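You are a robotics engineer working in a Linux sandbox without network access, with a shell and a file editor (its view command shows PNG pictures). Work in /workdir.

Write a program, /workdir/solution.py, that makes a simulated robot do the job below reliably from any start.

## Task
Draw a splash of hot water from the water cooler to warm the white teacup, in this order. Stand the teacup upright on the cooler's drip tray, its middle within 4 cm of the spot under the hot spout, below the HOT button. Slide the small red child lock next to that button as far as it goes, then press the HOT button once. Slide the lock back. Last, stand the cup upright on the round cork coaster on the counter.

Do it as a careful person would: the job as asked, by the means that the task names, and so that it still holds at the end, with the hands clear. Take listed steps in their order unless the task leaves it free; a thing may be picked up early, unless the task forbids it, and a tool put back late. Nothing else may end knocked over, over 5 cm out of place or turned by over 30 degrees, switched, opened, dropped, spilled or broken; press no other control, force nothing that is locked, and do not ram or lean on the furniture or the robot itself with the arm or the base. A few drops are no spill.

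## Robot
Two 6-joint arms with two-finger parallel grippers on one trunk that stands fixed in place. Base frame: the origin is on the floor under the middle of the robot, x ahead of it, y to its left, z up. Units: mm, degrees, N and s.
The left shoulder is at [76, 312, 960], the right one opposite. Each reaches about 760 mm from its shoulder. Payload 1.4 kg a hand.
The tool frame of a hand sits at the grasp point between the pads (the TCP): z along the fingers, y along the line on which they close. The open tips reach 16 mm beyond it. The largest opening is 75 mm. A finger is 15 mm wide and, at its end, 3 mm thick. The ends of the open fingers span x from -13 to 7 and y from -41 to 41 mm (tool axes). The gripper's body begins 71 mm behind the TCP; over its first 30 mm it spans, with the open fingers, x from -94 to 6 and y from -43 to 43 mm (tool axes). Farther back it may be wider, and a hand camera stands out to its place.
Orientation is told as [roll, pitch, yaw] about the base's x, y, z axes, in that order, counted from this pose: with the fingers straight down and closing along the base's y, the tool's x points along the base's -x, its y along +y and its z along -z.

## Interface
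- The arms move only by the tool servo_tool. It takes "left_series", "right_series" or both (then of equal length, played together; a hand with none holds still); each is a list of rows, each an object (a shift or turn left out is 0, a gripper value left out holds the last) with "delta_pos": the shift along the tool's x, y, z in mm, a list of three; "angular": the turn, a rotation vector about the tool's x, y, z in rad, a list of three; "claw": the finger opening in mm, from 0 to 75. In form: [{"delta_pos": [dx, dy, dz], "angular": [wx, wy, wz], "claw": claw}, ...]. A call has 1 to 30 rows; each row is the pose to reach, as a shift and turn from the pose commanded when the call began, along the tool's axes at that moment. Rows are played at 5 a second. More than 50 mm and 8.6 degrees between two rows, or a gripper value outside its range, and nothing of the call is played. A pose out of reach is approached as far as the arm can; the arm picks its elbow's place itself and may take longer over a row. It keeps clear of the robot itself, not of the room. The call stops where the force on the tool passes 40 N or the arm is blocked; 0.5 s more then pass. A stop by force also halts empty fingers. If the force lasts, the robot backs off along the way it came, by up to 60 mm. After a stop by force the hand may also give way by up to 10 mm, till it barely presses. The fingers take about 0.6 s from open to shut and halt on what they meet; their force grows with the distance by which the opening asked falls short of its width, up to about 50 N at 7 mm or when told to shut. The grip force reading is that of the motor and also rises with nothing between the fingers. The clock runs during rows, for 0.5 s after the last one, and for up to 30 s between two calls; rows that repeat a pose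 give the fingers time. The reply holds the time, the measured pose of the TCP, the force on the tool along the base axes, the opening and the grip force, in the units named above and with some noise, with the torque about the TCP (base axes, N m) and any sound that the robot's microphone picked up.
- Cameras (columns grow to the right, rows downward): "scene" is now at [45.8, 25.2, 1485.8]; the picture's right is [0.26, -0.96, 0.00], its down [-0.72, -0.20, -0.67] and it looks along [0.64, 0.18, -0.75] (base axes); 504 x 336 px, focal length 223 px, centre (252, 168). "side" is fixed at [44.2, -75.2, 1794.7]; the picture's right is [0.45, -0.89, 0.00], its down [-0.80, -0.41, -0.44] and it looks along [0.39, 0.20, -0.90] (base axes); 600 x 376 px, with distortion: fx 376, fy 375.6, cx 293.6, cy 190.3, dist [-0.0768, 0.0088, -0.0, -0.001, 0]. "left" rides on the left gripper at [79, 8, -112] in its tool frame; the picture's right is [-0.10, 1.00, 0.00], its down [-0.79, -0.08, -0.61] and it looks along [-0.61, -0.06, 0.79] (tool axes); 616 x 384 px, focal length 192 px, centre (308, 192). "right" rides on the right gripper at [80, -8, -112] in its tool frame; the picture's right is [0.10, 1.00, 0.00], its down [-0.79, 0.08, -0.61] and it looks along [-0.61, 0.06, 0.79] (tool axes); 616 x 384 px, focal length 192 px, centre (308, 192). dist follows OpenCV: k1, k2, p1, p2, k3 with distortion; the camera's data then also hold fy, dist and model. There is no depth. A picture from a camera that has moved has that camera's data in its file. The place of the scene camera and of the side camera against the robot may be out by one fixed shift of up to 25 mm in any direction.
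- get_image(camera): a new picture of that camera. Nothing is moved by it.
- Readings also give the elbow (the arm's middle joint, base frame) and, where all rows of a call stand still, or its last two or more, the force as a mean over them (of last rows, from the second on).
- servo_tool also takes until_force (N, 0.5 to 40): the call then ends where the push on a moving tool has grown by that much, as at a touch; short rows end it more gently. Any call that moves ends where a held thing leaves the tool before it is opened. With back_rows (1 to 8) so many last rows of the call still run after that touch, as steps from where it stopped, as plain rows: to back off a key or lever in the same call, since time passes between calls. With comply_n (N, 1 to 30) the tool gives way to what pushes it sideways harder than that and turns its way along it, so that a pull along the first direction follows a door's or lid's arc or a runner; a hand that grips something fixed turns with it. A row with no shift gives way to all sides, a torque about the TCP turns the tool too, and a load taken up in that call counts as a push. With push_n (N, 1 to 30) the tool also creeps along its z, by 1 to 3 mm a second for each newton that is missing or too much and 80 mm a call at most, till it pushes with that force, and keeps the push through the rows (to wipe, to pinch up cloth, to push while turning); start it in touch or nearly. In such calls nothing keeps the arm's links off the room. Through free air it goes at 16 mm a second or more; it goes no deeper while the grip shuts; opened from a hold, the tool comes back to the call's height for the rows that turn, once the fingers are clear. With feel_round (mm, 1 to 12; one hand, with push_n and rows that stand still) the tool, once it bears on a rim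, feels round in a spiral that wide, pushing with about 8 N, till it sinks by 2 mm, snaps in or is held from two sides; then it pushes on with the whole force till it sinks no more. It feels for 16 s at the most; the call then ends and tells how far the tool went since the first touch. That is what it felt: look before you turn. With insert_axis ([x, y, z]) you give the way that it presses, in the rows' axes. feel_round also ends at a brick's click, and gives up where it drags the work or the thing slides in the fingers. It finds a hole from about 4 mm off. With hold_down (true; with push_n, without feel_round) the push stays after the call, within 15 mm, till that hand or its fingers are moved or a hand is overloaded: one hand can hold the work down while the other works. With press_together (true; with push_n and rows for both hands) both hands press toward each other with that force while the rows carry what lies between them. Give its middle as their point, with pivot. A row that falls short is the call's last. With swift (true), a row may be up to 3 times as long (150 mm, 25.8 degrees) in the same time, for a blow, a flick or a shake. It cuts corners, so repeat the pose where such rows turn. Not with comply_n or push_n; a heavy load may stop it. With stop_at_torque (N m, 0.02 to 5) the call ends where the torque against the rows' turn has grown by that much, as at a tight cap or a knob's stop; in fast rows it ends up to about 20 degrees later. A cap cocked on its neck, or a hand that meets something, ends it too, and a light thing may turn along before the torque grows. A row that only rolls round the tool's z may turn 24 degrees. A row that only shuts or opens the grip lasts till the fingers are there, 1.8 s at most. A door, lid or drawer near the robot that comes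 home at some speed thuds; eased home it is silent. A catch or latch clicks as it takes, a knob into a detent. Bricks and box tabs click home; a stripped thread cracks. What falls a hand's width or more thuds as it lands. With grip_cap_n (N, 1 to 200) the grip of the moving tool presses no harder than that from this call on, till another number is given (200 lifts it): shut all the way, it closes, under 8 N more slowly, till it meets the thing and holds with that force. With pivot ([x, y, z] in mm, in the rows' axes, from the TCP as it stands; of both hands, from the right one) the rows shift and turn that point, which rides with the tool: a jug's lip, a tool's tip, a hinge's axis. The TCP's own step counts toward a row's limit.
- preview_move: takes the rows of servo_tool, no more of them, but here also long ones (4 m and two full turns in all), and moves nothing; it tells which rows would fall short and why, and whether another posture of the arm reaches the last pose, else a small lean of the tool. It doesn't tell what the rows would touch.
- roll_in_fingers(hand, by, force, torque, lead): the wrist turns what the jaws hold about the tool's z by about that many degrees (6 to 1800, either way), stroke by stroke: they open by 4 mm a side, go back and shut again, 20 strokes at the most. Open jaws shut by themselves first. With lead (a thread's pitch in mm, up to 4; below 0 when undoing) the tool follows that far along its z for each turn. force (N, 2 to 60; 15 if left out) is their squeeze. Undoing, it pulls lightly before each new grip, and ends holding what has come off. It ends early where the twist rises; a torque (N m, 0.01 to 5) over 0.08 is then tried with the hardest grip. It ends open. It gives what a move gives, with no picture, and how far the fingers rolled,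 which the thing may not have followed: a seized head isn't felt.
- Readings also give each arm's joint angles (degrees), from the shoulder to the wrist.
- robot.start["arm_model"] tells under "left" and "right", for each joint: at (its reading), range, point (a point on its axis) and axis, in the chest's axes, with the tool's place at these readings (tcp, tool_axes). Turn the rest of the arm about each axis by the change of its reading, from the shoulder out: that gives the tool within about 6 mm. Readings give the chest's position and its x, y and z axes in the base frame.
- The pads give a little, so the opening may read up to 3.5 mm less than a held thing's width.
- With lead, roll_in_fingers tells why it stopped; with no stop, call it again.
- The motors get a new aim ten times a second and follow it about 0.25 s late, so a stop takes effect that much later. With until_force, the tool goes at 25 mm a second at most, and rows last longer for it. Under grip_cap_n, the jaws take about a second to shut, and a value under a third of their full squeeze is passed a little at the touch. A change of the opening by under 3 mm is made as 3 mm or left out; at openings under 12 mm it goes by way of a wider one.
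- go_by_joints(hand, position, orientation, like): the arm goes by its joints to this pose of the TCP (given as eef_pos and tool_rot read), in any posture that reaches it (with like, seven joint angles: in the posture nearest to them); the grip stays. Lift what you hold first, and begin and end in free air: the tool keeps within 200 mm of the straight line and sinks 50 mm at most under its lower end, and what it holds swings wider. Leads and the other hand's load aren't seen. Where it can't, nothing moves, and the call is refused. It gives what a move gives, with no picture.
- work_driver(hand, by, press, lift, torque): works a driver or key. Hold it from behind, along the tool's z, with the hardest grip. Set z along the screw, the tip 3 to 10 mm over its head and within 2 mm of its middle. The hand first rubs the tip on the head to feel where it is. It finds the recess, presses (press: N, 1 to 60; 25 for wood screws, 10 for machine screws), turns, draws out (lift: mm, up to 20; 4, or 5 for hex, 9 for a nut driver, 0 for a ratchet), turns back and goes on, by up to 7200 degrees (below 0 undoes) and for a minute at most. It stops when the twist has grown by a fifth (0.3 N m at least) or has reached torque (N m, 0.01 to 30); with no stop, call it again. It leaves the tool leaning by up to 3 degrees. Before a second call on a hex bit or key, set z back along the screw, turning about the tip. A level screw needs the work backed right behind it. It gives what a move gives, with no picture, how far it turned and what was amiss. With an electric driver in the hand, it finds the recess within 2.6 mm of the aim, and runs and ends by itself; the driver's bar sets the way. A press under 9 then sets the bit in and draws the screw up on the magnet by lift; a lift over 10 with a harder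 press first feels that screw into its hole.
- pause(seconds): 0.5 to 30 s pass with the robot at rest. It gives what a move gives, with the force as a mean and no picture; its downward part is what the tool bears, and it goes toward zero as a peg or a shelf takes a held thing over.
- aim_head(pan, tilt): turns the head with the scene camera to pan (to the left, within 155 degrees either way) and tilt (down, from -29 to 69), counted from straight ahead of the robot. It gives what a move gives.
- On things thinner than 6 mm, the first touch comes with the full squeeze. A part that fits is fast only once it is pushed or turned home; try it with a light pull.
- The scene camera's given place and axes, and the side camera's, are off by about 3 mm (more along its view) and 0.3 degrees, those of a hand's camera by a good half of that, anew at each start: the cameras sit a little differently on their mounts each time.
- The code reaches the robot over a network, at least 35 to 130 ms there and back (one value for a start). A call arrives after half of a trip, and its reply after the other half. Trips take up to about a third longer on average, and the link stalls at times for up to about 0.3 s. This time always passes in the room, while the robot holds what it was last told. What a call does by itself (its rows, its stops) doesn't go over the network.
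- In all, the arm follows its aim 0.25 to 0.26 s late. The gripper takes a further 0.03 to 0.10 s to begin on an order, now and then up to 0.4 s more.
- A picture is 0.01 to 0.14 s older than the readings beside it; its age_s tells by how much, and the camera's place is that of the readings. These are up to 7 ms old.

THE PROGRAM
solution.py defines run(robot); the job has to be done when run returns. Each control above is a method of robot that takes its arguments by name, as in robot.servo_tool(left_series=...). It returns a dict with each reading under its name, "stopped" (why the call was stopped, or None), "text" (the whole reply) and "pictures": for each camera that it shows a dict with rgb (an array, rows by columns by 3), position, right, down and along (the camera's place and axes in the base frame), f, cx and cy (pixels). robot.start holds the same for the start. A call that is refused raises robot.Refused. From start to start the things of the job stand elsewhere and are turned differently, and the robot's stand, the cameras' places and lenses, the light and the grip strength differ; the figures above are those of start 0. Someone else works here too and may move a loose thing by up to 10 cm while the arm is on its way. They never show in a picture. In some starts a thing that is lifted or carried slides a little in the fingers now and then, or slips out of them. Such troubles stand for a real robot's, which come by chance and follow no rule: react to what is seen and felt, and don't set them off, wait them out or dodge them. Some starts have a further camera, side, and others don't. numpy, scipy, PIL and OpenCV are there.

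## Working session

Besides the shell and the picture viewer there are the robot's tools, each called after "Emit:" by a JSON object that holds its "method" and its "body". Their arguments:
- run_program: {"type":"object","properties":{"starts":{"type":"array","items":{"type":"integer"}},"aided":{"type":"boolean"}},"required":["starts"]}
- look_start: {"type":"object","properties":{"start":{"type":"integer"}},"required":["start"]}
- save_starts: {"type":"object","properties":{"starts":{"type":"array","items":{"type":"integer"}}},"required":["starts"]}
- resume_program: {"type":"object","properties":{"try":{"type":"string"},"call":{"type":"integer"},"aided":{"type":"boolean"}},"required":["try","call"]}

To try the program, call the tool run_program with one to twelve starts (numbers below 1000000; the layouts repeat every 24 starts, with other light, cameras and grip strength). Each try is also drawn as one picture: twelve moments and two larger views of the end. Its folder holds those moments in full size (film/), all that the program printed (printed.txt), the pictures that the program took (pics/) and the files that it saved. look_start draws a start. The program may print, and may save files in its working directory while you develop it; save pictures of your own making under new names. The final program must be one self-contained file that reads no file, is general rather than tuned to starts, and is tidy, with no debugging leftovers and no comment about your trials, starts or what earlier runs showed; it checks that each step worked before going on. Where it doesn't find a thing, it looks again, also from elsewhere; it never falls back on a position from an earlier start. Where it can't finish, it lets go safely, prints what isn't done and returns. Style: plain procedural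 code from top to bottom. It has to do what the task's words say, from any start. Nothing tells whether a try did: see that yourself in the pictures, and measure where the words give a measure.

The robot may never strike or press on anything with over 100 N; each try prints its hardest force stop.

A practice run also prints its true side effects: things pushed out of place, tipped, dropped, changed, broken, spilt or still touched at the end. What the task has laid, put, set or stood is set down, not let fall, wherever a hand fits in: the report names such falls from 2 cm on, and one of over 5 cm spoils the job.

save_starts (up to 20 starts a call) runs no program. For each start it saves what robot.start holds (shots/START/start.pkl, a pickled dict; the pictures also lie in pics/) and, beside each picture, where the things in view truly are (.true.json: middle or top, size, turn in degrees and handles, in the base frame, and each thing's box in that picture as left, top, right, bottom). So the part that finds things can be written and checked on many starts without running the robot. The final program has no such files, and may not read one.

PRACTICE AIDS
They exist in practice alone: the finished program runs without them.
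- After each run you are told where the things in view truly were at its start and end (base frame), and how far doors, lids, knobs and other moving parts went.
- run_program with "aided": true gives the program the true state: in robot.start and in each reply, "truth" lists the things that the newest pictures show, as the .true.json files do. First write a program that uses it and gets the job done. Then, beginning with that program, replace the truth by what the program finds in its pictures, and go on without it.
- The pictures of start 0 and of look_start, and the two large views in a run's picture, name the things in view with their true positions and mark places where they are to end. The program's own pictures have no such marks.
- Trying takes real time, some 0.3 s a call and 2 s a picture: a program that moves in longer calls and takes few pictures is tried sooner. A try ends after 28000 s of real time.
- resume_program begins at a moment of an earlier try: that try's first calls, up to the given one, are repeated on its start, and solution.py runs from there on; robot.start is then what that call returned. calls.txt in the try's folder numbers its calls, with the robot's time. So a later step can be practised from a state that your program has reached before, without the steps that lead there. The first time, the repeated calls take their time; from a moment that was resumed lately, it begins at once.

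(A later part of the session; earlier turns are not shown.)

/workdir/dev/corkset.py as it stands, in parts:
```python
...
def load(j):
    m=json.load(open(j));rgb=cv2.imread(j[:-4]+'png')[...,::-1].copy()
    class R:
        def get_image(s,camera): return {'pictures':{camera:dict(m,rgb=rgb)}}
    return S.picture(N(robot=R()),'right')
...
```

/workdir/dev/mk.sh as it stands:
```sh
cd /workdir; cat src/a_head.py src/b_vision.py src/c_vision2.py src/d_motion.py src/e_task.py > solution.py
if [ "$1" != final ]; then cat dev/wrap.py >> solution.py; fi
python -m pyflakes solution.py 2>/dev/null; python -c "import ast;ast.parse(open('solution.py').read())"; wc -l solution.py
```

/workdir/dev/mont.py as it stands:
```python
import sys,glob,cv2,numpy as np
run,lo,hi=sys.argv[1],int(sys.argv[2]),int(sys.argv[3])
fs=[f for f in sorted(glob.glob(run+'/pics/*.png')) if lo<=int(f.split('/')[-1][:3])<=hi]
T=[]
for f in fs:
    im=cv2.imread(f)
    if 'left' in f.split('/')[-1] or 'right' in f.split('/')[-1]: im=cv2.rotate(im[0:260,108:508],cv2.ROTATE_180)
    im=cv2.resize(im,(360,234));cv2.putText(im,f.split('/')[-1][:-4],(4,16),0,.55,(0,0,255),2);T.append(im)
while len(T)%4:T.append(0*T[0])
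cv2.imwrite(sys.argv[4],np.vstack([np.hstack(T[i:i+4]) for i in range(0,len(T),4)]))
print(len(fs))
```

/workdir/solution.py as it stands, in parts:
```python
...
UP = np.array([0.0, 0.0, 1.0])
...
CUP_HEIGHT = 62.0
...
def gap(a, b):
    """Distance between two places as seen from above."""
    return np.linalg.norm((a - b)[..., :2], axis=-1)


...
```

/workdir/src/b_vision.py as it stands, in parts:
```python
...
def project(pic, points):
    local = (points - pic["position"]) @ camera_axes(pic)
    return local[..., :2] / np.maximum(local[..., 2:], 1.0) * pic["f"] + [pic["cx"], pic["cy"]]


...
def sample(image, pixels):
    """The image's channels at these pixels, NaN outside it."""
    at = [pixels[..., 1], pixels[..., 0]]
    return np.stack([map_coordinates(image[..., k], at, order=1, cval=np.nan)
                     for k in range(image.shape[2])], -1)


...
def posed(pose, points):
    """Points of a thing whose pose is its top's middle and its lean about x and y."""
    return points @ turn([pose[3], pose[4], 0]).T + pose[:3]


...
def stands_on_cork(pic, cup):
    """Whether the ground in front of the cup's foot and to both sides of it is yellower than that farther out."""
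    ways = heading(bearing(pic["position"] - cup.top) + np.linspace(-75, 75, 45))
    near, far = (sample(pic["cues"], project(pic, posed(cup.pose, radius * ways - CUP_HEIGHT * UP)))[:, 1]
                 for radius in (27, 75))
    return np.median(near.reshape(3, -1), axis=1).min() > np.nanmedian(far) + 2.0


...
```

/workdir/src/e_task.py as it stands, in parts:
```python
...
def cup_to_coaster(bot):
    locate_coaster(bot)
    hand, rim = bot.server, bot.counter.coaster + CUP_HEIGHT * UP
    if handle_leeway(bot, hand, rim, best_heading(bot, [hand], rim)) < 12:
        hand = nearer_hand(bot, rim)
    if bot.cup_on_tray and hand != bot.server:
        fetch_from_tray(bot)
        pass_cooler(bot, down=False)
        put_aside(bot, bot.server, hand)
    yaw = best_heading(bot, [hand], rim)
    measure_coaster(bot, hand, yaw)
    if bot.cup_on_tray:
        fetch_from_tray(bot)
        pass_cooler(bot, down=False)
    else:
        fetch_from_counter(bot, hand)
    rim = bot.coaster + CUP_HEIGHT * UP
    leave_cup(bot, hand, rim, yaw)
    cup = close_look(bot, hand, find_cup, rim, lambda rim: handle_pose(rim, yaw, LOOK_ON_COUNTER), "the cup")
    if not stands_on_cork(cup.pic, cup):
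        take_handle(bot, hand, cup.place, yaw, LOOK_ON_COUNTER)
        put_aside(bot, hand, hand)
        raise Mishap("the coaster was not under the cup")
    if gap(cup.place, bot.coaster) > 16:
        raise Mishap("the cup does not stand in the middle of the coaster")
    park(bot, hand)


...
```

```bash
cd /workdir && python - <<'E'
import re
p='src/b_vision.py';s=open(p).read()
old='''    near, far = (sample(pic["cues"], project(pic, posed(cup.pose, radius * ways - CUP_HEIGHT * UP)))[:, 1]
                 for radius in (27, 75))
    return np.median(near.reshape(3, -1), axis=1).min() > np.nanmedian(far) + 2.0
'''
new='''    *near, far = (sample(pic["cues"], project(pic, posed(cup.pose, radius * ways - CUP_HEIGHT * UP)))[:, 1]
                  for radius in (27, 33, 90))
    sectors = np.median(np.reshape(near, (len(near), 3, -1)), axis=2).max(0)
    return sectors.min() > np.nanmedian(far) + 2.2
'''
assert old in s;open(p,'w').write(s.replace(old,new))
p='src/e_task.py';s=open(p).read()
old='if gap(cup.place, bot.coaster) > 16:'
assert old in s;open(p,'w').write(s.replace(old,'if gap(cup.place, bot.coaster) > 20:'))
E
sh dev/mk.sh final; diff dev/final_v1.py solution.py; cp solution.py dev/final_v2.py
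python - <<'E'
import sys,pickle,numpy as np,importlib.util,cv2
sys.path.insert(0,'dev')
from corkset import load
sp=importlib.util.spec_from_file_location('s2','solution.py');S=importlib.util.module_from_spec(sp);sp.loader.exec_module(S)
D=pickle.load(open('dev/corkset.pkl','rb'));rows=pickle.load(open('dev/corkrows.pkl','rb'))
res=[(j,l,bool(S.stands_on_cork(load(j),S.SimpleNamespace(pose=p,top=p[:3])))) for (j,p,q),(_,l,y) in zip(D,rows)]
print(len(res),'disagree:',[r for r in res if r[1]!=r[2]])
cv2.imwrite('view/a.png',cv2.rotate(cv2.imread('runs/032_start1018/pics/074_right.png'),cv2.ROTATE_180))
E
```

```text
1073 solution.py
289,291c289,292
<     near, far = (sample(pic["cues"], project(pic, posed(cup.pose, radius * ways - CUP_HEIGHT * UP)))[:, 1]
<                  for radius in (27, 75))
<     return np.median(near.reshape(3, -1), axis=1).min() > np.nanmedian(far) + 2.0
---
>     *near, far = (sample(pic["cues"], project(pic, posed(cup.pose, radius * ways - CUP_HEIGHT * UP)))[:, 1]
>                   for radius in (27, 33, 90))
>     sectors = np.median(np.reshape(near, (len(near), 3, -1)), axis=2).max(0)
>     return sectors.min() > np.nanmedian(far) + 2.2
936c937
<     if gap(cup.place, bot.coaster) > 16:
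---
>     if gap(cup.place, bot.coaster) > 20:
338 disagree: [('runs/032_start1018/pics/074_right.json', np.True_, False)]
```

View /workdir/view/a.png

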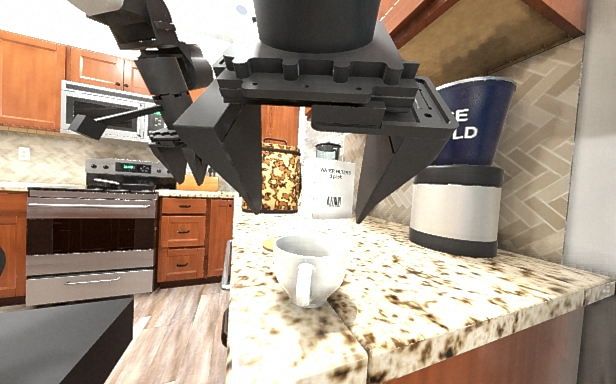

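```bash
cd /workdir && cmp solution.py dev/final_v2.py && echo same && ls -d runs/* | tail -3 && awk 'length>120' solution.py | wc -l
```

```text
same
runs/036_start1043
runs/036_start1044
runs/036_start1045
0
```

Emit:
{"method": "run_program", "body": {"starts": [1046,1047,1048,1049,1050,1051,1052,1053,1054,1055,1056,1057]}}

```text
start 1046: the program ran to its end; ended at 369 s after 308 calls; force stops 0; side effects: none; picture: runs/037_start1046/film.png
truly, at the start (base frame, mm): teacup middle [385.0, 236.0, 941.0], turned 8.0 degrees; tray under the hot spout top [585.0, -180.0, 600.0], turned -90.0 degrees; water cooler child lock middle [512.0, -115.0, 900.0], slid to -0.0 (shut 0.0, open 22.0); water cooler hot button middle [516.0, -180.0, 900.0], slid to -0.0 (shut 0.0, open 3.0); cork coaster middle [491.0, 395.0, 913.0], turned -160.0 degrees; water cooler cold button middle [516.0, -300.0, 900.0], slid to -0.0 (shut 0.0, open 3.0); dishwasher start button middle [316.0, 731.0, 815.0], slid to -0.0 (shut 0.0, open 3.0); water bill envelope middle [554.0, 600.0, 911.0], turned 20.0 degrees; end cabinet drawer middle [518.0, 429.0, 776.0], slid to 0.0 (shut 0.0, open 420.0); power bill envelope middle [584.0, 620.0, 914.0], turned -10.0 degrees; dishwasher cancel button middle [316.0, 801.0, 815.0], slid to -0.0 (shut 0.0, open 3.0); empty five-gallon jug middle [690.0, -250.0, 1242.0], turned 0.0 degrees
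truly, at the end (base frame, mm): teacup middle [481.0, 393.0, 947.0], turned -167.0 degrees; tray under the hot spout top [585.0, -180.0, 600.0], turned -90.0 degrees; water cooler child lock middle [512.0, -115.0, 900.0], slid to -0.0 (shut 0.0, open 22.0); water cooler hot button middle [516.0, -180.0, 900.0], slid to -0.0 (shut 0.0, open 3.0); cork coaster middle [491.0, 395.0, 913.0], turned -161.0 degrees; dishwasher start button middle [316.0, 731.0, 815.0], slid to -0.0 (shut 0.0, open 3.0); water bill envelope middle [554.0, 600.0, 911.0], turned 20.0 degrees; water cooler cold button middle [516.0, -300.0, 900.0], slid to -0.0 (shut 0.0, open 3.0); power bill envelope middle [584.0, 620.0, 914.0], turned -10.0 degrees; end cabinet drawer middle [518.0, 429.0, 776.0], slid to 0.0 (shut 0.0, open 420.0)
truly, parts that move: water cooler child lock slides from 0 (shut) to 22 (open) mm: -0 at the start, -0 to 22 on the way, -0 at the end; water cooler hot button slides from 0 (shut) to 3 (open) mm: -0 at the start, -0 to 3 on the way, -0 at the end; water cooler cold button slides from 0 (shut) to 3 (open) mm: -0 at the start, -0 to -0 on the way, -0 at the end; dishwasher start button slides from 0 (shut) to 3 (open) mm: -0 at the start, -0 to -0 on the way, -0 at the end; end cabinet drawer slides from 0 (shut) to 420 (open) mm: 0 at the start, 0 to 0 on the way, 0 at the end; dishwasher cancel button slides from 0 (shut) to 3 (open) mm: -0 at the start, -0 to -0 on the way, -0 at the end; water cooler door turns from 0 (shut) to 100 (open) degrees: 0 at the start, 0 to 0 on the way, 0 at the end
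Trouble: the right hand did not see the cup.
Done: the cup stands on the coaster with its splash of hot water.

start 1047: the program ran to its end; ended at 339 s after 285 calls; force stops 0; side effects: none; picture: runs/037_start1047/film.png
truly, at the start (base frame, mm): teacup middle [521.0, 282.0, 941.0], turned 10.0 degrees; tray under the hot spout top [585.0, -180.0, 600.0], turned -90.0 degrees; water cooler child lock middle [512.0, -115.0, 900.0], slid to -0.0 (shut 0.0, open 22.0); water cooler hot button middle [516.0, -180.0, 900.0], slid to -0.0 (shut 0.0, open 3.0); cork coaster middle [470.0, 513.0, 913.0], turned 85.0 degrees; water cooler cold button middle [516.0, -300.0, 900.0], slid to -0.0 (shut 0.0, open 3.0); dishwasher start button middle [316.0, 731.0, 815.0], slid to -0.0 (shut 0.0, open 3.0); water bill envelope middle [510.0, 681.0, 911.0], turned 20.0 degrees; end cabinet drawer middle [518.0, 429.0, 776.0], slid to 0.0 (shut 0.0, open 420.0); power bill envelope middle [540.0, 701.0, 914.0], turned -10.0 degrees; dishwasher cancel button middle [316.0, 801.0, 815.0], slid to -0.0 (shut 0.0, open 3.0); empty five-gallon jug middle [690.0, -250.0, 1242.0], turned 0.0 degrees
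truly, at the end (base frame, mm): teacup middle [465.0, 506.0, 947.0], turned -149.0 degrees; tray under the hot spout top [585.0, -180.0, 600.0], turned -90.0 degrees; water cooler child lock middle [512.0, -115.0, 900.0], slid to -0.0 (shut 0.0, open 22.0); water cooler hot button middle [516.0, -180.0, 900.0], slid to -0.0 (shut 0.0, open 3.0); cork coaster middle [470.0, 513.0, 913.0], turned 85.0 degrees; dishwasher start button middle [316.0, 731.0, 815.0], slid to -0.0 (shut 0.0, open 3.0); water bill envelope middle [510.0, 681.0, 911.0], turned 20.0 degrees; dishwasher cancel button middle [316.0, 801.0, 815.0], slid to -0.0 (shut 0.0, open 3.0); power bill envelope middle [540.0, 701.0, 914.0], turned -10.0 degrees; water cooler cold button middle [516.0, -300.0, 900.0], slid to -0.0 (shut 0.0, open 3.0); end cabinet drawer middle [518.0, 429.0, 776.0], slid to 0.0 (shut 0.0, open 420.0)
truly, parts that move: water cooler child lock slides from 0 (shut) to 22 (open) mm: -0 at the start, -0 to 22 on the way, -0 at the end; water cooler hot button slides from 0 (shut) to 3 (open) mm: -0 at the start, -0 to 3 on the way, -0 at the end; water cooler cold button slides from 0 (shut) to 3 (open) mm: -0 at the start, -0 to -0 on the way, -0 at the end; dishwasher start button slides from 0 (shut) to 3 (open) mm: -0 at the start, -0 to -0 on the way, -0 at the end; end cabinet drawer slides from 0 (shut) to 420 (open) mm: 0 at the start, 0 to 0 on the way, 0 at the end; dishwasher cancel button slides from 0 (shut) to 3 (open) mm: -0 at the start, -0 to -0 on the way, -0 at the end; water cooler door turns from 0 (shut) to 100 (open) degrees: 0 at the start, 0 to 0 on the way, 0 at the end
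Done: the cup stands on the coaster with its splash of hot water.

start 1048: the program ran to its end; ended at 332 s after 288 calls; force stops 0; side effects: none; picture: runs/037_start1048/film.png
truly, at the start (base frame, mm): teacup middle [335.0, 280.0, 941.0], turned -1.0 degrees; tray under the hot spout top [585.0, -180.0, 600.0], turned -90.0 degrees; water cooler child lock middle [512.0, -115.0, 900.0], slid to -0.0 (shut 0.0, open 22.0); water cooler hot button middle [516.0, -180.0, 900.0], slid to -0.0 (shut 0.0, open 3.0); cork coaster middle [541.0, 450.0, 913.0], turned 57.0 degrees; water cooler cold button middle [516.0, -300.0, 900.0], slid to -0.0 (shut 0.0, open 3.0); dishwasher start button middle [316.0, 731.0, 815.0], slid to -0.0 (shut 0.0, open 3.0); water bill envelope middle [510.0, 672.0, 911.0], turned 20.0 degrees; end cabinet drawer middle [518.0, 429.0, 776.0], slid to 0.0 (shut 0.0, open 420.0); power bill envelope middle [540.0, 692.0, 914.0], turned -10.0 degrees; dishwasher cancel button middle [316.0, 801.0, 815.0], slid to -0.0 (shut 0.0, open 3.0); empty five-gallon jug middle [690.0, -250.0, 1242.0], turned 0.0 degrees
truly, at the end (base frame, mm): teacup middle [539.0, 449.0, 947.0], turned -162.0 degrees; tray under the hot spout top [585.0, -180.0, 600.0], turned -90.0 degrees; water cooler child lock middle [512.0, -115.0, 900.0], slid to -0.0 (shut 0.0, open 22.0); water cooler hot button middle [516.0, -180.0, 900.0], slid to -0.0 (shut 0.0, open 3.0); cork coaster middle [541.0, 450.0, 913.0], turned 57.0 degrees; dishwasher start button middle [316.0, 731.0, 815.0], slid to -0.0 (shut 0.0, open 3.0); water bill envelope middle [510.0, 672.0, 911.0], turned 20.0 degrees; water cooler cold button middle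 [516.0, -300.0, 900.0], slid to -0.0 (shut 0.0, open 3.0); power bill envelope middle [540.0, 692.0, 914.0], turned -10.0 degrees; end cabinet drawer middle [518.0, 429.0, 776.0], slid to 0.0 (shut 0.0, open 420.0)
truly, parts that move: water cooler child lock slides from 0 (shut) to 22 (open) mm: -0 at the start, -0 to 22 on the way, -0 at the end; water cooler hot button slides from 0 (shut) to 3 (open) mm: -0 at the start, -0 to 3 on the way, -0 at the end; water cooler cold button slides from 0 (shut) to 3 (open) mm: -0 at the start, -0 to -0 on the way, -0 at the end; dishwasher start button slides from 0 (shut) to 3 (open) mm: -0 at the start, -0 to -0 on the way, -0 at the end; end cabinet drawer slides from 0 (shut) to 420 (open) mm: 0 at the start, 0 to 0 on the way, 0 at the end; dishwasher cancel button slides from 0 (shut) to 3 (open) mm: -0 at the start, -0 to -0 on the way, -0 at the end; water cooler door turns from 0 (shut) to 100 (open) degrees: 0 at the start, 0 to 0 on the way, 0 at the end
Done: the cup stands on the coaster with its splash of hot water.

start 1049: the program ran to its end; ended at 420 s after 345 calls; force stops 0; side effects: none; picture: runs/037_start1049/film.png
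truly, at the start (base frame, mm): teacup middle [495.0, 205.0, 941.0], turned 102.0 degrees; tray under the hot spout top [585.0, -230.0, 600.0], turned -90.0 degrees; water cooler child lock middle [512.0, -165.0, 900.0], slid to -0.0 (shut 0.0, open 22.0); water cooler hot button middle [516.0, -230.0, 900.0], slid to -0.0 (shut 0.0, open 3.0); cork coaster middle [492.0, 342.0, 913.0], turned -167.0 degrees; water cooler cold button middle [516.0, -350.0, 900.0], slid to -0.0 (shut 0.0, open 3.0); water bill envelope middle [464.0, 550.0, 911.0], turned 20.0 degrees; power bill envelope middle [494.0, 570.0, 914.0], turned -10.0 degrees; dishwasher start button middle [316.0, 681.0, 815.0], slid to -0.0 (shut 0.0, open 3.0); dishwasher cancel button middle [316.0, 751.0, 815.0], slid to -0.0 (shut 0.0, open 3.0); end cabinet drawer middle [518.0, 379.0, 776.0], slid to 0.0 (shut 0.0, open 420.0); empty five-gallon jug middle [690.0, -300.0, 1242.0], turned 0.0 degrees
truly, at the end (base frame, mm): teacup middle [487.0, 349.0, 947.0], turned -176.0 degrees; tray under the hot spout top [585.0, -230.0, 600.0], turned -90.0 degrees; water cooler child lock middle [512.0, -165.0, 900.0], slid to -0.0 (shut 0.0, open 22.0); water cooler hot button middle [516.0, -230.0, 900.0], slid to -0.0 (shut 0.0, open 3.0); cork coaster middle [510.0, 351.0, 913.0], turned -168.0 degrees; water bill envelope middle [464.0, 550.0, 911.0], turned 20.0 degrees; dishwasher start button middle [316.0, 681.0, 815.0], slid to -0.0 (shut 0.0, open 3.0); power bill envelope middle [494.0, 570.0, 914.0], turned -10.0 degrees; dishwasher cancel button middle [316.0, 751.0, 815.0], slid to -0.0 (shut 0.0, open 3.0); water cooler cold button middle [516.0, -350.0, 900.0], slid to -0.0 (shut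 0.0, open 3.0); end cabinet drawer middle [518.0, 379.0, 776.0], slid to 0.0 (shut 0.0, open 420.0)
truly, parts that move: water cooler child lock slides from 0 (shut) to 22 (open) mm: -0 at the start, -0 to 22 on the way, -0 at the end; water cooler hot button slides from 0 (shut) to 3 (open) mm: -0 at the start, -0 to 3 on the way, -0 at the end; water cooler cold button slides from 0 (shut) to 3 (open) mm: -0 at the start, -0 to -0 on the way, -0 at the end; dishwasher start button slides from 0 (shut) to 3 (open) mm: -0 at the start, -0 to -0 on the way, -0 at the end; dishwasher cancel button slides from 0 (shut) to 3 (open) mm: -0 at the start, -0 to -0 on the way, -0 at the end; end cabinet drawer slides from 0 (shut) to 420 (open) mm: 0 at the start, 0 to 0 on the way, 0 at the end; water cooler door turns from 0 (shut) to 100 (open) degrees: 0 at the start, 0 to 0 on the way, 0 at the end
Trouble: the cup does not stand as it did.
Done: the cup stands on the coaster with its splash of hot water.

start 1050: the program ran to its end; ended at 492 s after 438 calls; force stops 0; side effects: teacup tipped; spilled 53 ml or g; cork coaster h1 was pushed out of place; something was spilt; picture: runs/037_start1050/film.png
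truly, at the start (base frame, mm): teacup middle [556.0, 256.0, 941.0], turned 176.0 degrees; tray under the hot spout top [585.0, -180.0, 600.0], turned -90.0 degrees; water cooler child lock middle [512.0, -115.0, 900.0], slid to -0.0 (shut 0.0, open 22.0); water cooler hot button middle [516.0, -180.0, 900.0], slid to -0.0 (shut 0.0, open 3.0); cork coaster middle [535.0, 425.0, 913.0], turned 35.0 degrees; water cooler cold button middle [516.0, -300.0, 900.0], slid to -0.0 (shut 0.0, open 3.0); dishwasher start button middle [316.0, 731.0, 815.0], slid to -0.0 (shut 0.0, open 3.0); water bill envelope middle [551.0, 600.0, 911.0], turned 20.0 degrees; end cabinet drawer middle [518.0, 429.0, 776.0], slid to 0.0 (shut 0.0, open 420.0); power bill envelope middle [581.0, 620.0, 914.0], turned -10.0 degrees; dishwasher cancel button middle [316.0, 801.0, 815.0], slid to -0.0 (shut 0.0, open 3.0); empty five-gallon jug middle [690.0, -250.0, 1242.0], turned 0.0 degrees
truly, at the end (base frame, mm): teacup middle [533.0, 347.0, 939.0], turned -114.0 degrees; tray under the hot spout top [585.0, -180.0, 600.0], turned -90.0 degrees; water cooler child lock middle [512.0, -115.0, 900.0], slid to -0.0 (shut 0.0, open 22.0); water cooler hot button middle [516.0, -180.0, 900.0], slid to -0.0 (shut 0.0, open 3.0); cork coaster middle [531.0, 489.0, 913.0], turned 22.0 degrees; dishwasher start button middle [316.0, 731.0, 815.0], slid to -0.0 (shut 0.0, open 3.0); water bill envelope middle [551.0, 600.0, 911.0], turned 20.0 degrees; water cooler cold button middle [516.0, -300.0, 900.0], slid to -0.0 (shut 0.0, open 3.0); power bill envelope middle [581.0, 620.0, 914.0], turned -10.0 degrees; end cabinet drawer middle [518.0, 429.0, 776.0], slid to 0.0 (shut 0.0, open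 420.0)
truly, parts that move: water cooler child lock slides from 0 (shut) to 22 (open) mm: -0 at the start, -0 to 22 on the way, -0 at the end; water cooler hot button slides from 0 (shut) to 3 (open) mm: -0 at the start, -0 to 3 on the way, -0 at the end; water cooler cold button slides from 0 (shut) to 3 (open) mm: -0 at the start, -0 to -0 on the way, -0 at the end; dishwasher start button slides from 0 (shut) to 3 (open) mm: -0 at the start, -0 to -0 on the way, -0 at the end; end cabinet drawer slides from 0 (shut) to 420 (open) mm: 0 at the start, 0 to 0 on the way, 0 at the end; dishwasher cancel button slides from 0 (shut) to 3 (open) mm: -0 at the start, -0 to -0 on the way, -0 at the end; water cooler door turns from 0 (shut) to 100 (open) degrees: 0 at the start, 0 to 0 on the way, 0 at the end
Trouble: the left hand did not see the cup.
Trouble: the upright cup by the coaster cannot be seen.
Not done: stand the cup on the coaster

start 1051: the program ran to its end; ended at 365 s after 313 calls; force stops 0; side effects: none; picture: runs/037_start1051/film.png
truly, at the start (base frame, mm): teacup middle [501.0, 245.0, 941.0], turned -14.0 degrees; tray under the hot spout top [585.0, -180.0, 600.0], turned -90.0 degrees; water cooler child lock middle [512.0, -115.0, 900.0], slid to -0.0 (shut 0.0, open 22.0); water cooler hot button middle [516.0, -180.0, 900.0], slid to -0.0 (shut 0.0, open 3.0); cork coaster middle [425.0, 420.0, 913.0], turned -100.0 degrees; water cooler cold button middle [516.0, -300.0, 900.0], slid to -0.0 (shut 0.0, open 3.0); dishwasher start button middle [316.0, 731.0, 815.0], slid to -0.0 (shut 0.0, open 3.0); end cabinet drawer middle [518.0, 429.0, 776.0], slid to 0.0 (shut 0.0, open 420.0); water bill envelope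 middle [581.0, 600.0, 911.0], turned 20.0 degrees; dishwasher cancel button middle [316.0, 801.0, 815.0], slid to -0.0 (shut 0.0, open 3.0); empty five-gallon jug middle [690.0, -250.0, 1242.0], turned 0.0 degrees; power bill envelope middle [611.0, 620.0, 914.0], turned -10.0 degrees
truly, at the end (base frame, mm): teacup middle [419.0, 423.0, 947.0], turned -166.0 degrees; tray under the hot spout top [585.0, -180.0, 600.0], turned -90.0 degrees; water cooler child lock middle [512.0, -115.0, 900.0], slid to -0.0 (shut 0.0, open 22.0); water cooler hot button middle [516.0, -180.0, 900.0], slid to -0.0 (shut 0.0, open 3.0); cork coaster middle [425.0, 420.0, 913.0], turned -100.0 degrees; dishwasher start button middle [316.0, 731.0, 815.0], slid to -0.0 (shut 0.0, open 3.0); water bill envelope middle [581.0, 600.0, 911.0], turned 20.0 degrees; end cabinet drawer middle [518.0, 429.0, 776.0], slid to 0.0 (shut 0.0, open 420.0); water cooler cold button middle [516.0, -300.0, 900.0], slid to -0.0 (shut 0.0, open 3.0); power bill envelope middle [611.0, 620.0, 914.0], turned -10.0 degrees
truly, parts that move: water cooler child lock slides from 0 (shut) to 22 (open) mm: -0 at the start, -0 to 22 on the way, -0 at the end; water cooler hot button slides from 0 (shut) to 3 (open) mm: -0 at the start, -0 to 3 on the way, -0 at the end; water cooler cold button slides from 0 (shut) to 3 (open) mm: -0 at the start, -0 to -0 on the way, -0 at the end; dishwasher start button slides from 0 (shut) to 3 (open) mm: -0 at the start, -0 to -0 on the way, -0 at the end; end cabinet drawer slides from 0 (shut) to 420 (open) mm: 0 at the start, 0 to 0 on the way, 0 at the end; dishwasher cancel button slides from 0 (shut) to 3 (open) mm: -0 at the start, -0 to -0 on the way, -0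 at the end; water cooler door turns from 0 (shut) to 100 (open) degrees: 0 at the start, 0 to 0 on the way, 0 at the end
Trouble: the fingers missed the cup.
Done: the cup stands on the coaster with its splash of hot water.

start 1052: the program ran to its end; ended at 259 s after 231 calls; force stops 0; side effects: none; picture: runs/037_start1052/film.png
truly, at the start (base frame, mm): teacup middle [434.0, -291.0, 941.0], turned 116.0 degrees; tray under the hot spout top [286.0, -753.0, 600.0], turned -135.0 degrees; water cooler child lock middle [281.0, -656.0, 900.0], slid to -0.0 (shut 0.0, open 22.0); water cooler hot button middle [238.0, -704.0, 900.0], slid to -0.0 (shut 0.0, open 3.0); cork coaster middle [600.0, -142.0, 913.0], turned 140.0 degrees; water cooler cold button middle [153.0, -789.0, 900.0], slid to -0.0 (shut 0.0, open 3.0); dishwasher start button middle [740.0, 81.0, 815.0], slid to -0.0 (shut 0.0, open 3.0); dishwasher cancel button middle [790.0, 131.0, 815.0], slid to -0.0 (shut 0.0, open 3.0)
truly, at the end (base frame, mm): teacup middle [600.0, -145.0, 947.0], turned -162.0 degrees; tray under the hot spout top [286.0, -753.0, 600.0], turned -135.0 degrees; water cooler child lock middle [281.0, -656.0, 900.0], slid to -0.0 (shut 0.0, open 22.0); water cooler hot button middle [238.0, -704.0, 900.0], slid to -0.0 (shut 0.0, open 3.0); cork coaster middle [600.0, -142.0, 913.0], turned 140.0 degrees; water cooler cold button middle [153.0, -789.0, 900.0], slid to -0.0 (shut 0.0, open 3.0); empty five-gallon jug middle [311.0, -877.0, 1242.0], turned -45.0 degrees
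truly, parts that move: water cooler child lock slides from 0 (shut) to 22 (open) mm: -0 at the start, -0 to 22 on the way, -0 at the end; water cooler hot button slides from 0 (shut) to 3 (open) mm: -0 at the start, -0 to 3 on the way, -0 at the end; water cooler cold button slides from 0 (shut) to 3 (open) mm: -0 at the start, -0 to -0 on the way, -0 at the end; dishwasher start button slides from 0 (shut) to 3 (open) mm: -0 at the start, -0 to -0 on the way, -0 at the end; dishwasher cancel button slides from 0 (shut) to 3 (open) mm: -0 at the start, -0 to -0 on the way, -0 at the end; end cabinet drawer slides from 0 (shut) to 420 (open) mm: 0 at the start, 0 to 0 on the way, 0 at the end; water cooler door turns from 0 (shut) to 100 (open) degrees: 0 at the start, 0 to 0 on the way, 0 at the end
Done: the cup stands on the coaster with its splash of hot water.

start 1053: the program ran to its end; ended at 353 s after 300 calls; force stops 0; side effects: none; picture: runs/037_start1053/film.png
truly, at the start (base frame, mm): teacup middle [486.0, 236.0, 941.0], turned 177.0 degrees; tray under the hot spout top [585.0, -180.0, 600.0], turned -90.0 degrees; water cooler child lock middle [512.0, -115.0, 900.0], slid to -0.0 (shut 0.0, open 22.0); water cooler hot button middle [516.0, -180.0, 900.0], slid to -0.0 (shut 0.0, open 3.0); cork coaster middle [540.0, 413.0, 913.0], turned -139.0 degrees; water cooler cold button middle [516.0, -300.0, 900.0], slid to -0.0 (shut 0.0, open 3.0); dishwasher start button middle [316.0, 731.0, 815.0], slid to -0.0 (shut 0.0, open 3.0); water bill envelope middle [549.0, 600.0, 911.0], turned 20.0 degrees; end cabinet drawer middle [518.0, 429.0, 776.0], slid to 0.0 (shut 0.0, open 420.0); power bill envelope middle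 [579.0, 620.0, 914.0], turned -10.0 degrees; dishwasher cancel button middle [316.0, 801.0, 815.0], slid to -0.0 (shut 0.0, open 3.0); empty five-gallon jug middle [690.0, -250.0, 1242.0], turned 0.0 degrees
truly, at the end (base frame, mm): teacup middle [536.0, 408.0, 947.0], turned -164.0 degrees; tray under the hot spout top [585.0, -180.0, 600.0], turned -90.0 degrees; water cooler child lock middle [512.0, -115.0, 900.0], slid to -0.0 (shut 0.0, open 22.0); water cooler hot button middle [516.0, -180.0, 900.0], slid to -0.0 (shut 0.0, open 3.0); cork coaster middle [540.0, 413.0, 913.0], turned -139.0 degrees; dishwasher start button middle [316.0, 731.0, 815.0], slid to -0.0 (shut 0.0, open 3.0); water bill envelope middle [549.0, 600.0, 911.0], turned 20.0 degrees; dishwasher cancel button middle [316.0, 801.0, 815.0], slid to -0.0 (shut 0.0, open 3.0); power bill envelope middle [579.0, 620.0, 914.0], turned -10.0 degrees; end cabinet drawer middle [518.0, 429.0, 776.0], slid to 0.0 (shut 0.0, open 420.0); water cooler cold button middle [516.0, -300.0, 900.0], slid to -0.0 (shut 0.0, open 3.0)
truly, parts that move: water cooler child lock slides from 0 (shut) to 22 (open) mm: -0 at the start, -0 to 22 on the way, -0 at the end; water cooler hot button slides from 0 (shut) to 3 (open) mm: -0 at the start, -0 to 3 on the way, -0 at the end; water cooler cold button slides from 0 (shut) to 3 (open) mm: -0 at the start, -0 to -0 on the way, -0 at the end; dishwasher start button slides from 0 (shut) to 3 (open) mm: -0 at the start, -0 to -0 on the way, -0 at the end; end cabinet drawer slides from 0 (shut) to 420 (open) mm: 0 at the start, 0 to 0 on the way, 0 at the end; dishwasher cancel button slides from 0 (shut) to 3 (open) mm: -0 at the start, -0 to -0 on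 the way, -0 at the end; water cooler door turns from 0 (shut) to 100 (open) degrees: 0 at the start, 0 to 0 on the way, 0 at the end
Done: the cup stands on the coaster with its splash of hot water.

start 1054: the program ran to its end; ended at 338 s after 280 calls; force stops 0; side effects: none; picture: runs/037_start1054/film.png
truly, at the start (base frame, mm): teacup middle [493.0, 265.0, 941.0], turned -70.0 degrees; tray under the hot spout top [585.0, -180.0, 600.0], turned -90.0 degrees; water cooler child lock middle [512.0, -115.0, 900.0], slid to -0.0 (shut 0.0, open 22.0); water cooler hot button middle [516.0, -180.0, 900.0], slid to -0.0 (shut 0.0, open 3.0); cork coaster middle [530.0, 447.0, 913.0], turned 24.0 degrees; water cooler cold button middle [516.0, -300.0, 900.0], slid to -0.0 (shut 0.0, open 3.0); dishwasher start button middle [316.0, 731.0, 815.0], slid to -0.0 (shut 0.0, open 3.0); water bill envelope middle [547.0, 600.0, 911.0], turned 20.0 degrees; end cabinet drawer middle [518.0, 429.0, 776.0], slid to 0.0 (shut 0.0, open 420.0); power bill envelope middle [577.0, 620.0, 914.0], turned -10.0 degrees; dishwasher cancel button middle [316.0, 801.0, 815.0], slid to -0.0 (shut 0.0, open 3.0); empty five-gallon jug middle [690.0, -250.0, 1242.0], turned 0.0 degrees
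truly, at the end (base frame, mm): teacup middle [523.0, 445.0, 947.0], turned -165.0 degrees; tray under the hot spout top [585.0, -180.0, 600.0], turned -90.0 degrees; water cooler child lock middle [512.0, -115.0, 900.0], slid to -0.0 (shut 0.0, open 22.0); water cooler hot button middle [516.0, -180.0, 900.0], slid to -0.0 (shut 0.0, open 3.0); cork coaster middle [530.0, 447.0, 913.0], turned 24.0 degrees; dishwasher start button middle [316.0, 731.0, 815.0], slid to -0.0 (shut 0.0, open 3.0); water bill envelope middle [547.0, 600.0, 911.0], turned 20.0 degrees; dishwasher cancel button middle [316.0, 801.0, 815.0], slid to -0.0 (shut 0.0, open 3.0); water cooler cold button middle [516.0, -300.0, 900.0], slid to -0.0 (shut 0.0, open 3.0); power bill envelope middle [577.0, 620.0, 914.0], turned -10.0 degrees; end cabinet drawer middle [518.0, 429.0, 776.0], slid to 0.0 (shut 0.0, open 420.0)
truly, parts that move: water cooler child lock slides from 0 (shut) to 22 (open) mm: -0 at the start, -0 to 22 on the way, -0 at the end; water cooler hot button slides from 0 (shut) to 3 (open) mm: -0 at the start, -0 to 3 on the way, -0 at the end; water cooler cold button slides from 0 (shut) to 3 (open) mm: -0 at the start, -0 to -0 on the way, -0 at the end; dishwasher start button slides from 0 (shut) to 3 (open) mm: -0 at the start, -0 to -0 on the way, -0 at the end; end cabinet drawer slides from 0 (shut) to 420 (open) mm: 0 at the start, 0 to 0 on the way, 0 at the end; dishwasher cancel button slides from 0 (shut) to 3 (open) mm: -0 at the start, -0 to -0 on the way, -0 at the end; water cooler door turns from 0 (shut) to 100 (open) degrees: 0 at the start, 0 to 0 on the way, 0 at the end
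Done: the cup stands on the coaster with its splash of hot water.

start 1055: the program ran to its end; ended at 332 s after 284 calls; force stops 0; side effects: none; picture: runs/037_start1055/film.png
truly, at the start (base frame, mm): teacup middle [472.0, 257.0, 941.0], turned -107.0 degrees; tray under the hot spout top [585.0, -180.0, 600.0], turned -90.0 degrees; water cooler child lock middle [512.0, -115.0, 900.0], slid to -0.0 (shut 0.0, open 22.0); water cooler hot button middle [516.0, -180.0, 900.0], slid to -0.0 (shut 0.0, open 3.0); cork coaster middle [559.0, 411.0, 913.0], turned -117.0 degrees; water cooler cold button middle [516.0, -300.0, 900.0], slid to -0.0 (shut 0.0, open 3.0); dishwasher start button middle [316.0, 731.0, 815.0], slid to -0.0 (shut 0.0, open 3.0); water bill envelope middle [510.0, 666.0, 911.0], turned 20.0 degrees; end cabinet drawer middle [518.0, 429.0, 776.0], slid to 0.0 (shut 0.0, open 420.0); power bill envelope middle [540.0, 686.0, 914.0], turned -10.0 degrees; dishwasher cancel button middle [316.0, 801.0, 815.0], slid to -0.0 (shut 0.0, open 3.0); empty five-gallon jug middle [690.0, -250.0, 1242.0], turned 0.0 degrees
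truly, at the end (base frame, mm): teacup middle [548.0, 408.0, 947.0], turned -169.0 degrees; tray under the hot spout top [585.0, -180.0, 600.0], turned -90.0 degrees; water cooler child lock middle [512.0, -115.0, 900.0], slid to -0.0 (shut 0.0, open 22.0); water cooler hot button middle [516.0, -180.0, 900.0], slid to -0.0 (shut 0.0, open 3.0); cork coaster middle [559.0, 411.0, 913.0], turned -117.0 degrees; dishwasher start button middle [316.0, 731.0, 815.0], slid to -0.0 (shut 0.0, open 3.0); water bill envelope middle [510.0, 666.0, 911.0], turned 20.0 degrees; power bill envelope middle [540.0, 686.0, 914.0], turned -10.0 degrees; water cooler cold button middle [516.0, -300.0, 900.0], slid to -0.0 (shut 0.0, open 3.0); end cabinet drawer middle [518.0, 429.0, 776.0], slid to 0.0 (shut 0.0, open 420.0)
truly, parts that move: water cooler child lock slides from 0 (shut) to 22 (open) mm: -0 at the start, -0 to 22 on the way, -0 at the end; water cooler hot button slides from 0 (shut) to 3 (open) mm: -0 at the start, -0 to 3 on the way, -0 at the end; water cooler cold button slides from 0 (shut) to 3 (open) mm: -0 at the start, -0 to -0 on the way, -0 at the end; dishwasher start button slides from 0 (shut) to 3 (open) mm: -0 at the start, -0 to -0 on the way, -0 at the end; end cabinet drawer slides from 0 (shut) to 420 (open) mm: 0 at the start, 0 to 0 on the way, 0 at the end; dishwasher cancel button slides from 0 (shut) to 3 (open) mm: -0 at the start, -0 to -0 on the way, -0 at the end; water cooler door turns from 0 (shut) to 100 (open) degrees: 0 at the start, 0 to 0 on the way, 0 at the end
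Done: the cup stands on the coaster with its splash of hot water.

start 1056: the program ran to its end; ended at 606 s after 529 calls; force stops 0; side effects: teacup tipped; spilled 47 ml or g; something was spilt; picture: runs/037_start1056/film.png
truly, at the start (base frame, mm): teacup middle [387.0, 227.0, 941.0], turned -80.0 degrees; tray under the hot spout top [585.0, -230.0, 600.0], turned -90.0 degrees; water cooler child lock middle [512.0, -165.0, 900.0], slid to -0.0 (shut 0.0, open 22.0); water cooler hot button middle [516.0, -230.0, 900.0], slid to -0.0 (shut 0.0, open 3.0); cork coaster middle [527.0, 378.0, 913.0], turned 36.0 degrees; water bill envelope middle [465.0, 550.0, 911.0], turned 20.0 degrees; power bill envelope middle [495.0, 570.0, 914.0], turned -10.0 degrees; dishwasher start button middle [316.0, 681.0, 815.0], slid to -0.0 (shut 0.0, open 3.0); dishwasher cancel button middle [316.0, 751.0, 815.0], slid to -0.0 (shut 0.0, open 3.0); end cabinet drawer middle [518.0, 379.0, 776.0], slid to 0.0 (shut 0.0, open 420.0); empty five-gallon jug middle [690.0, -300.0, 1242.0], turned 0.0 degrees
truly, at the end (base frame, mm): teacup middle [516.0, 448.0, 939.0], turned 131.0 degrees; tray under the hot spout top [585.0, -230.0, 600.0], turned -90.0 degrees; water cooler child lock middle [512.0, -165.0, 900.0], slid to -0.0 (shut 0.0, open 22.0); water cooler hot button middle [516.0, -230.0, 900.0], slid to -0.0 (shut 0.0, open 3.0); cork coaster middle [531.0, 360.0, 913.0], turned 33.0 degrees; water bill envelope middle [465.0, 550.0, 911.0], turned 20.0 degrees; dishwasher start button middle [316.0, 681.0, 815.0], slid to -0.0 (shut 0.0, open 3.0); power bill envelope middle [495.0, 570.0, 914.0], turned -10.0 degrees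; dishwasher cancel button middle [316.0, 751.0, 815.0], slid to -0.0 (shut 0.0, open 3.0); water cooler cold button middle [516.0, -350.0, 900.0], slid to -0.0 (shut 0.0, open 3.0); end cabinet drawer middle [518.0, 379.0, 776.0], slid to 0.0 (shut 0.0, open 420.0)
truly, parts that move: water cooler child lock slides from 0 (shut) to 22 (open) mm: -0 at the start, -0 to 22 on the way, -0 at the end; water cooler hot button slides from 0 (shut) to 3 (open) mm: -0 at the start, -0 to 3 on the way, -0 at the end; dishwasher start button slides from 0 (shut) to 3 (open) mm: -0 at the start, -0 to -0 on the way, -0 at the end; dishwasher cancel button slides from 0 (shut) to 3 (open) mm: -0 at the start, -0 to -0 on the way, -0 at the end; end cabinet drawer slides from 0 (shut) to 420 (open) mm: 0 at the start, 0 to 0 on the way, 0 at the end; water cooler cold button slides from 0 (shut) to 3 (open) mm: -0 at the start, -0 to -0 on the way, -0 at the end; water cooler door turns from 0 (shut) to 100 (open) degrees: 0 at the start, 0 to 0 on the way, 0 at the end; cooler bag lid turns from 0 (shut) to 105 (open) degrees: -0 at the start, -0 to -0 on the way, -0 at the end
Trouble: the cup does not stand as it did.
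Trouble: the left hand did not see the cup.
Trouble: the left hand did not see the cup.
Trouble: the left hand did not see the cup.
Trouble: the left hand did not see the cup.
Trouble: the left hand did not see the cup.
Trouble: the left hand did not see the cup.
Not done: stand the cup on the coaster

start 1057: the program ran to its end; ended at 447 s after 360 calls; force stops 0; side effects: spilled 48 ml or g; teacup was dropped, not set down; something was spilt; picture: runs/037_start1057/film.png
truly, at the start (base frame, mm): teacup middle [379.0, 300.0, 941.0], turned 178.0 degrees; tray under the hot spout top [585.0, -180.0, 600.0], turned -90.0 degrees; water cooler child lock middle [512.0, -115.0, 900.0], slid to -0.0 (shut 0.0, open 22.0); water cooler hot button middle [516.0, -180.0, 900.0], slid to -0.0 (shut 0.0, open 3.0); cork coaster middle [469.0, 456.0, 913.0], turned 37.0 degrees; water cooler cold button middle [516.0, -300.0, 900.0], slid to -0.0 (shut 0.0, open 3.0); dishwasher start button middle [316.0, 731.0, 815.0], slid to -0.0 (shut 0.0, open 3.0); water bill envelope middle [510.0, 666.0, 911.0], turned 20.0 degrees; end cabinet drawer middle [518.0, 429.0, 776.0], slid to 0.0 (shut 0.0, open 420.0); power bill envelope middle [540.0, 686.0, 914.0], turned -10.0 degrees; dishwasher cancel button middle [316.0, 801.0, 815.0], slid to -0.0 (shut 0.0, open 3.0); empty five-gallon jug middle [690.0, -250.0, 1242.0], turned 0.0 degrees
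truly, at the end (base frame, mm): teacup middle [89.0, -280.0, 31.0], turned -132.0 degrees; tray under the hot spout top [585.0, -180.0, 600.0], turned -90.0 degrees; water cooler child lock middle [512.0, -115.0, 900.0], slid to -0.0 (shut 0.0, open 22.0); water cooler hot button middle [516.0, -180.0, 900.0], slid to -0.0 (shut 0.0, open 3.0); cork coaster middle [469.0, 456.0, 913.0], turned 37.0 degrees; water bill envelope middle [510.0, 666.0, 911.0], turned 20.0 degrees; power bill envelope middle [540.0, 686.0, 914.0], turned -10.0 degrees; water cooler cold button middle [516.0, -300.0, 900.0], slid to -0.0 (shut 0.0, open 3.0); end cabinet drawer middle [518.0, 429.0, 776.0], slid to 0.0 (shut 0.0, open 420.0)
truly, parts that move: water cooler child lock slides from 0 (shut) to 22 (open) mm: -0 at the start, -0 to 22 on the way, -0 at the end; water cooler hot button slides from 0 (shut) to 3 (open) mm: -0 at the start, -0 to 3 on the way, -0 at the end; water cooler cold button slides from 0 (shut) to 3 (open) mm: -0 at the start, -0 to -0 on the way, -0 at the end; dishwasher start button slides from 0 (shut) to 3 (open) mm: -0 at the start, -0 to -0 on the way, -0 at the end; end cabinet drawer slides from 0 (shut) to 420 (open) mm: 0 at the start, 0 to 0 on the way, 0 at the end; dishwasher cancel button slides from 0 (shut) to 3 (open) mm: -0 at the start, -0 to -0 on the way, -0 at the end; water cooler door turns from 0 (shut) to 100 (open) degrees: 0 at the start, 0 to 0 on the way, 0 at the end
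Trouble: the cup slipped out of the fingers.
Trouble: the right hand did not see the cup.
Trouble: the right hand did not see the cup.
Trouble: the right hand did not see the cup.
Trouble: the right hand did not see the cup.
Trouble: the right hand did not see the cup.
Not done: stand the cup on the coaster
```

```bash
cd /workdir; for s in 1049 1050 1056; do ls runs/037_start$s/pics/*.png | xargs -n1 basename | tr '\n' ' '; echo; echo; done
```

```text
000_left.png 000_right.png 000_scene.png 000_side.png 008_scene.png 015_right.png 023_scene.png 029_left.png 032_left.png 037_left.png 040_left.png 054_scene.png 059_left.png 062_left.png 067_left.png 096_left.png 108_right.png 124_right.png 126_right.png 129_right.png 143_right.png 150_right.png 184_right.png 187_right.png 202_right.png 234_right.png 242_scene.png 251_right.png 265_right.png 267_right.png 269_right.png 295_left.png 297_left.png 303_scene.png 307_left.png 309_left.png 312_left.png 320_left.png 322_left.png 324_left.png 381_left.png 

000_left.png 000_right.png 000_scene.png 000_side.png 009_scene.png 016_right.png 024_scene.png 029_left.png 032_left.png 059_left.png 071_right.png 088_right.png 091_right.png 093_right.png 112_right.png 121_right.png 159_right.png 162_right.png 180_right.png 214_right.png 222_scene.png 232_right.png 246_right.png 248_right.png 251_right.png 305_left.png 311_scene.png 315_left.png 318_left.png 328_left.png 330_left.png 332_left.png 388_left.png 390_left.png 392_left.png 394_left.png 396_left.png 406_scene.png 411_scene.png 414_scene.png 417_scene.png 420_scene.png 423_scene.png 426_scene.png 433_scene.png 436_scene.png 439_scene.png 442_scene.png 445_scene.png 448_scene.png 457_scene.png 460_scene.png 463_scene.png 466_scene.png 469_scene.png 472_scene.png 

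000_left.png 000_right.png 000_scene.png 000_side.png 008_scene.png 014_right.png 021_scene.png 026_left.png 029_left.png 057_left.png 067_right.png 071_right.png 085_scene.png 088_left.png 099_right.png 118_right.png 120_right.png 123_right.png 140_right.png 148_right.png 184_right.png 188_right.png 203_right.png 236_right.png 244_scene.png 253_right.png 268_right.png 270_right.png 272_right.png 298_left.png 304_scene.png 308_left.png 311_left.png 320_left.png 322_left.png 324_left.png 376_left.png 378_left.png 380_left.png 383_left.png 385_left.png 395_scene.png 400_scene.png 405_scene.png 407_left.png 409_left.png 411_left.png 413_left.png 415_left.png 426_scene.png 431_scene.png 434_scene.png 438_left.png 444_scene.png 447_scene.png 450_left.png 452_left.png 456_left.png 460_left.png 463_left.png 474_scene.png 479_scene.png 483_left.png 489_scene.png 492_left.png 494_left.png 496_left.png 498_left.png 500_left.png 510_scene.png 515_scene.png 518_scene.png 523_scene.png 526_scene.png 528_left.png 530_left.png 532_left.png 534_left.png 536_left.png 546_scene.png 551_scene.png 556_scene.png 558_left.png 560_left.png 562_left.png 564_left.png 566_left.png 
```

```bash
cd /workdir && python dev/mont.py runs/037_start1050 246 407 view/a.png; python dev/mont.py runs/037_start1056 268 396 view/b.png; python dev/mont.py runs/037_start1049 265 400 view/c.png
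```

```text
16
16
13
```

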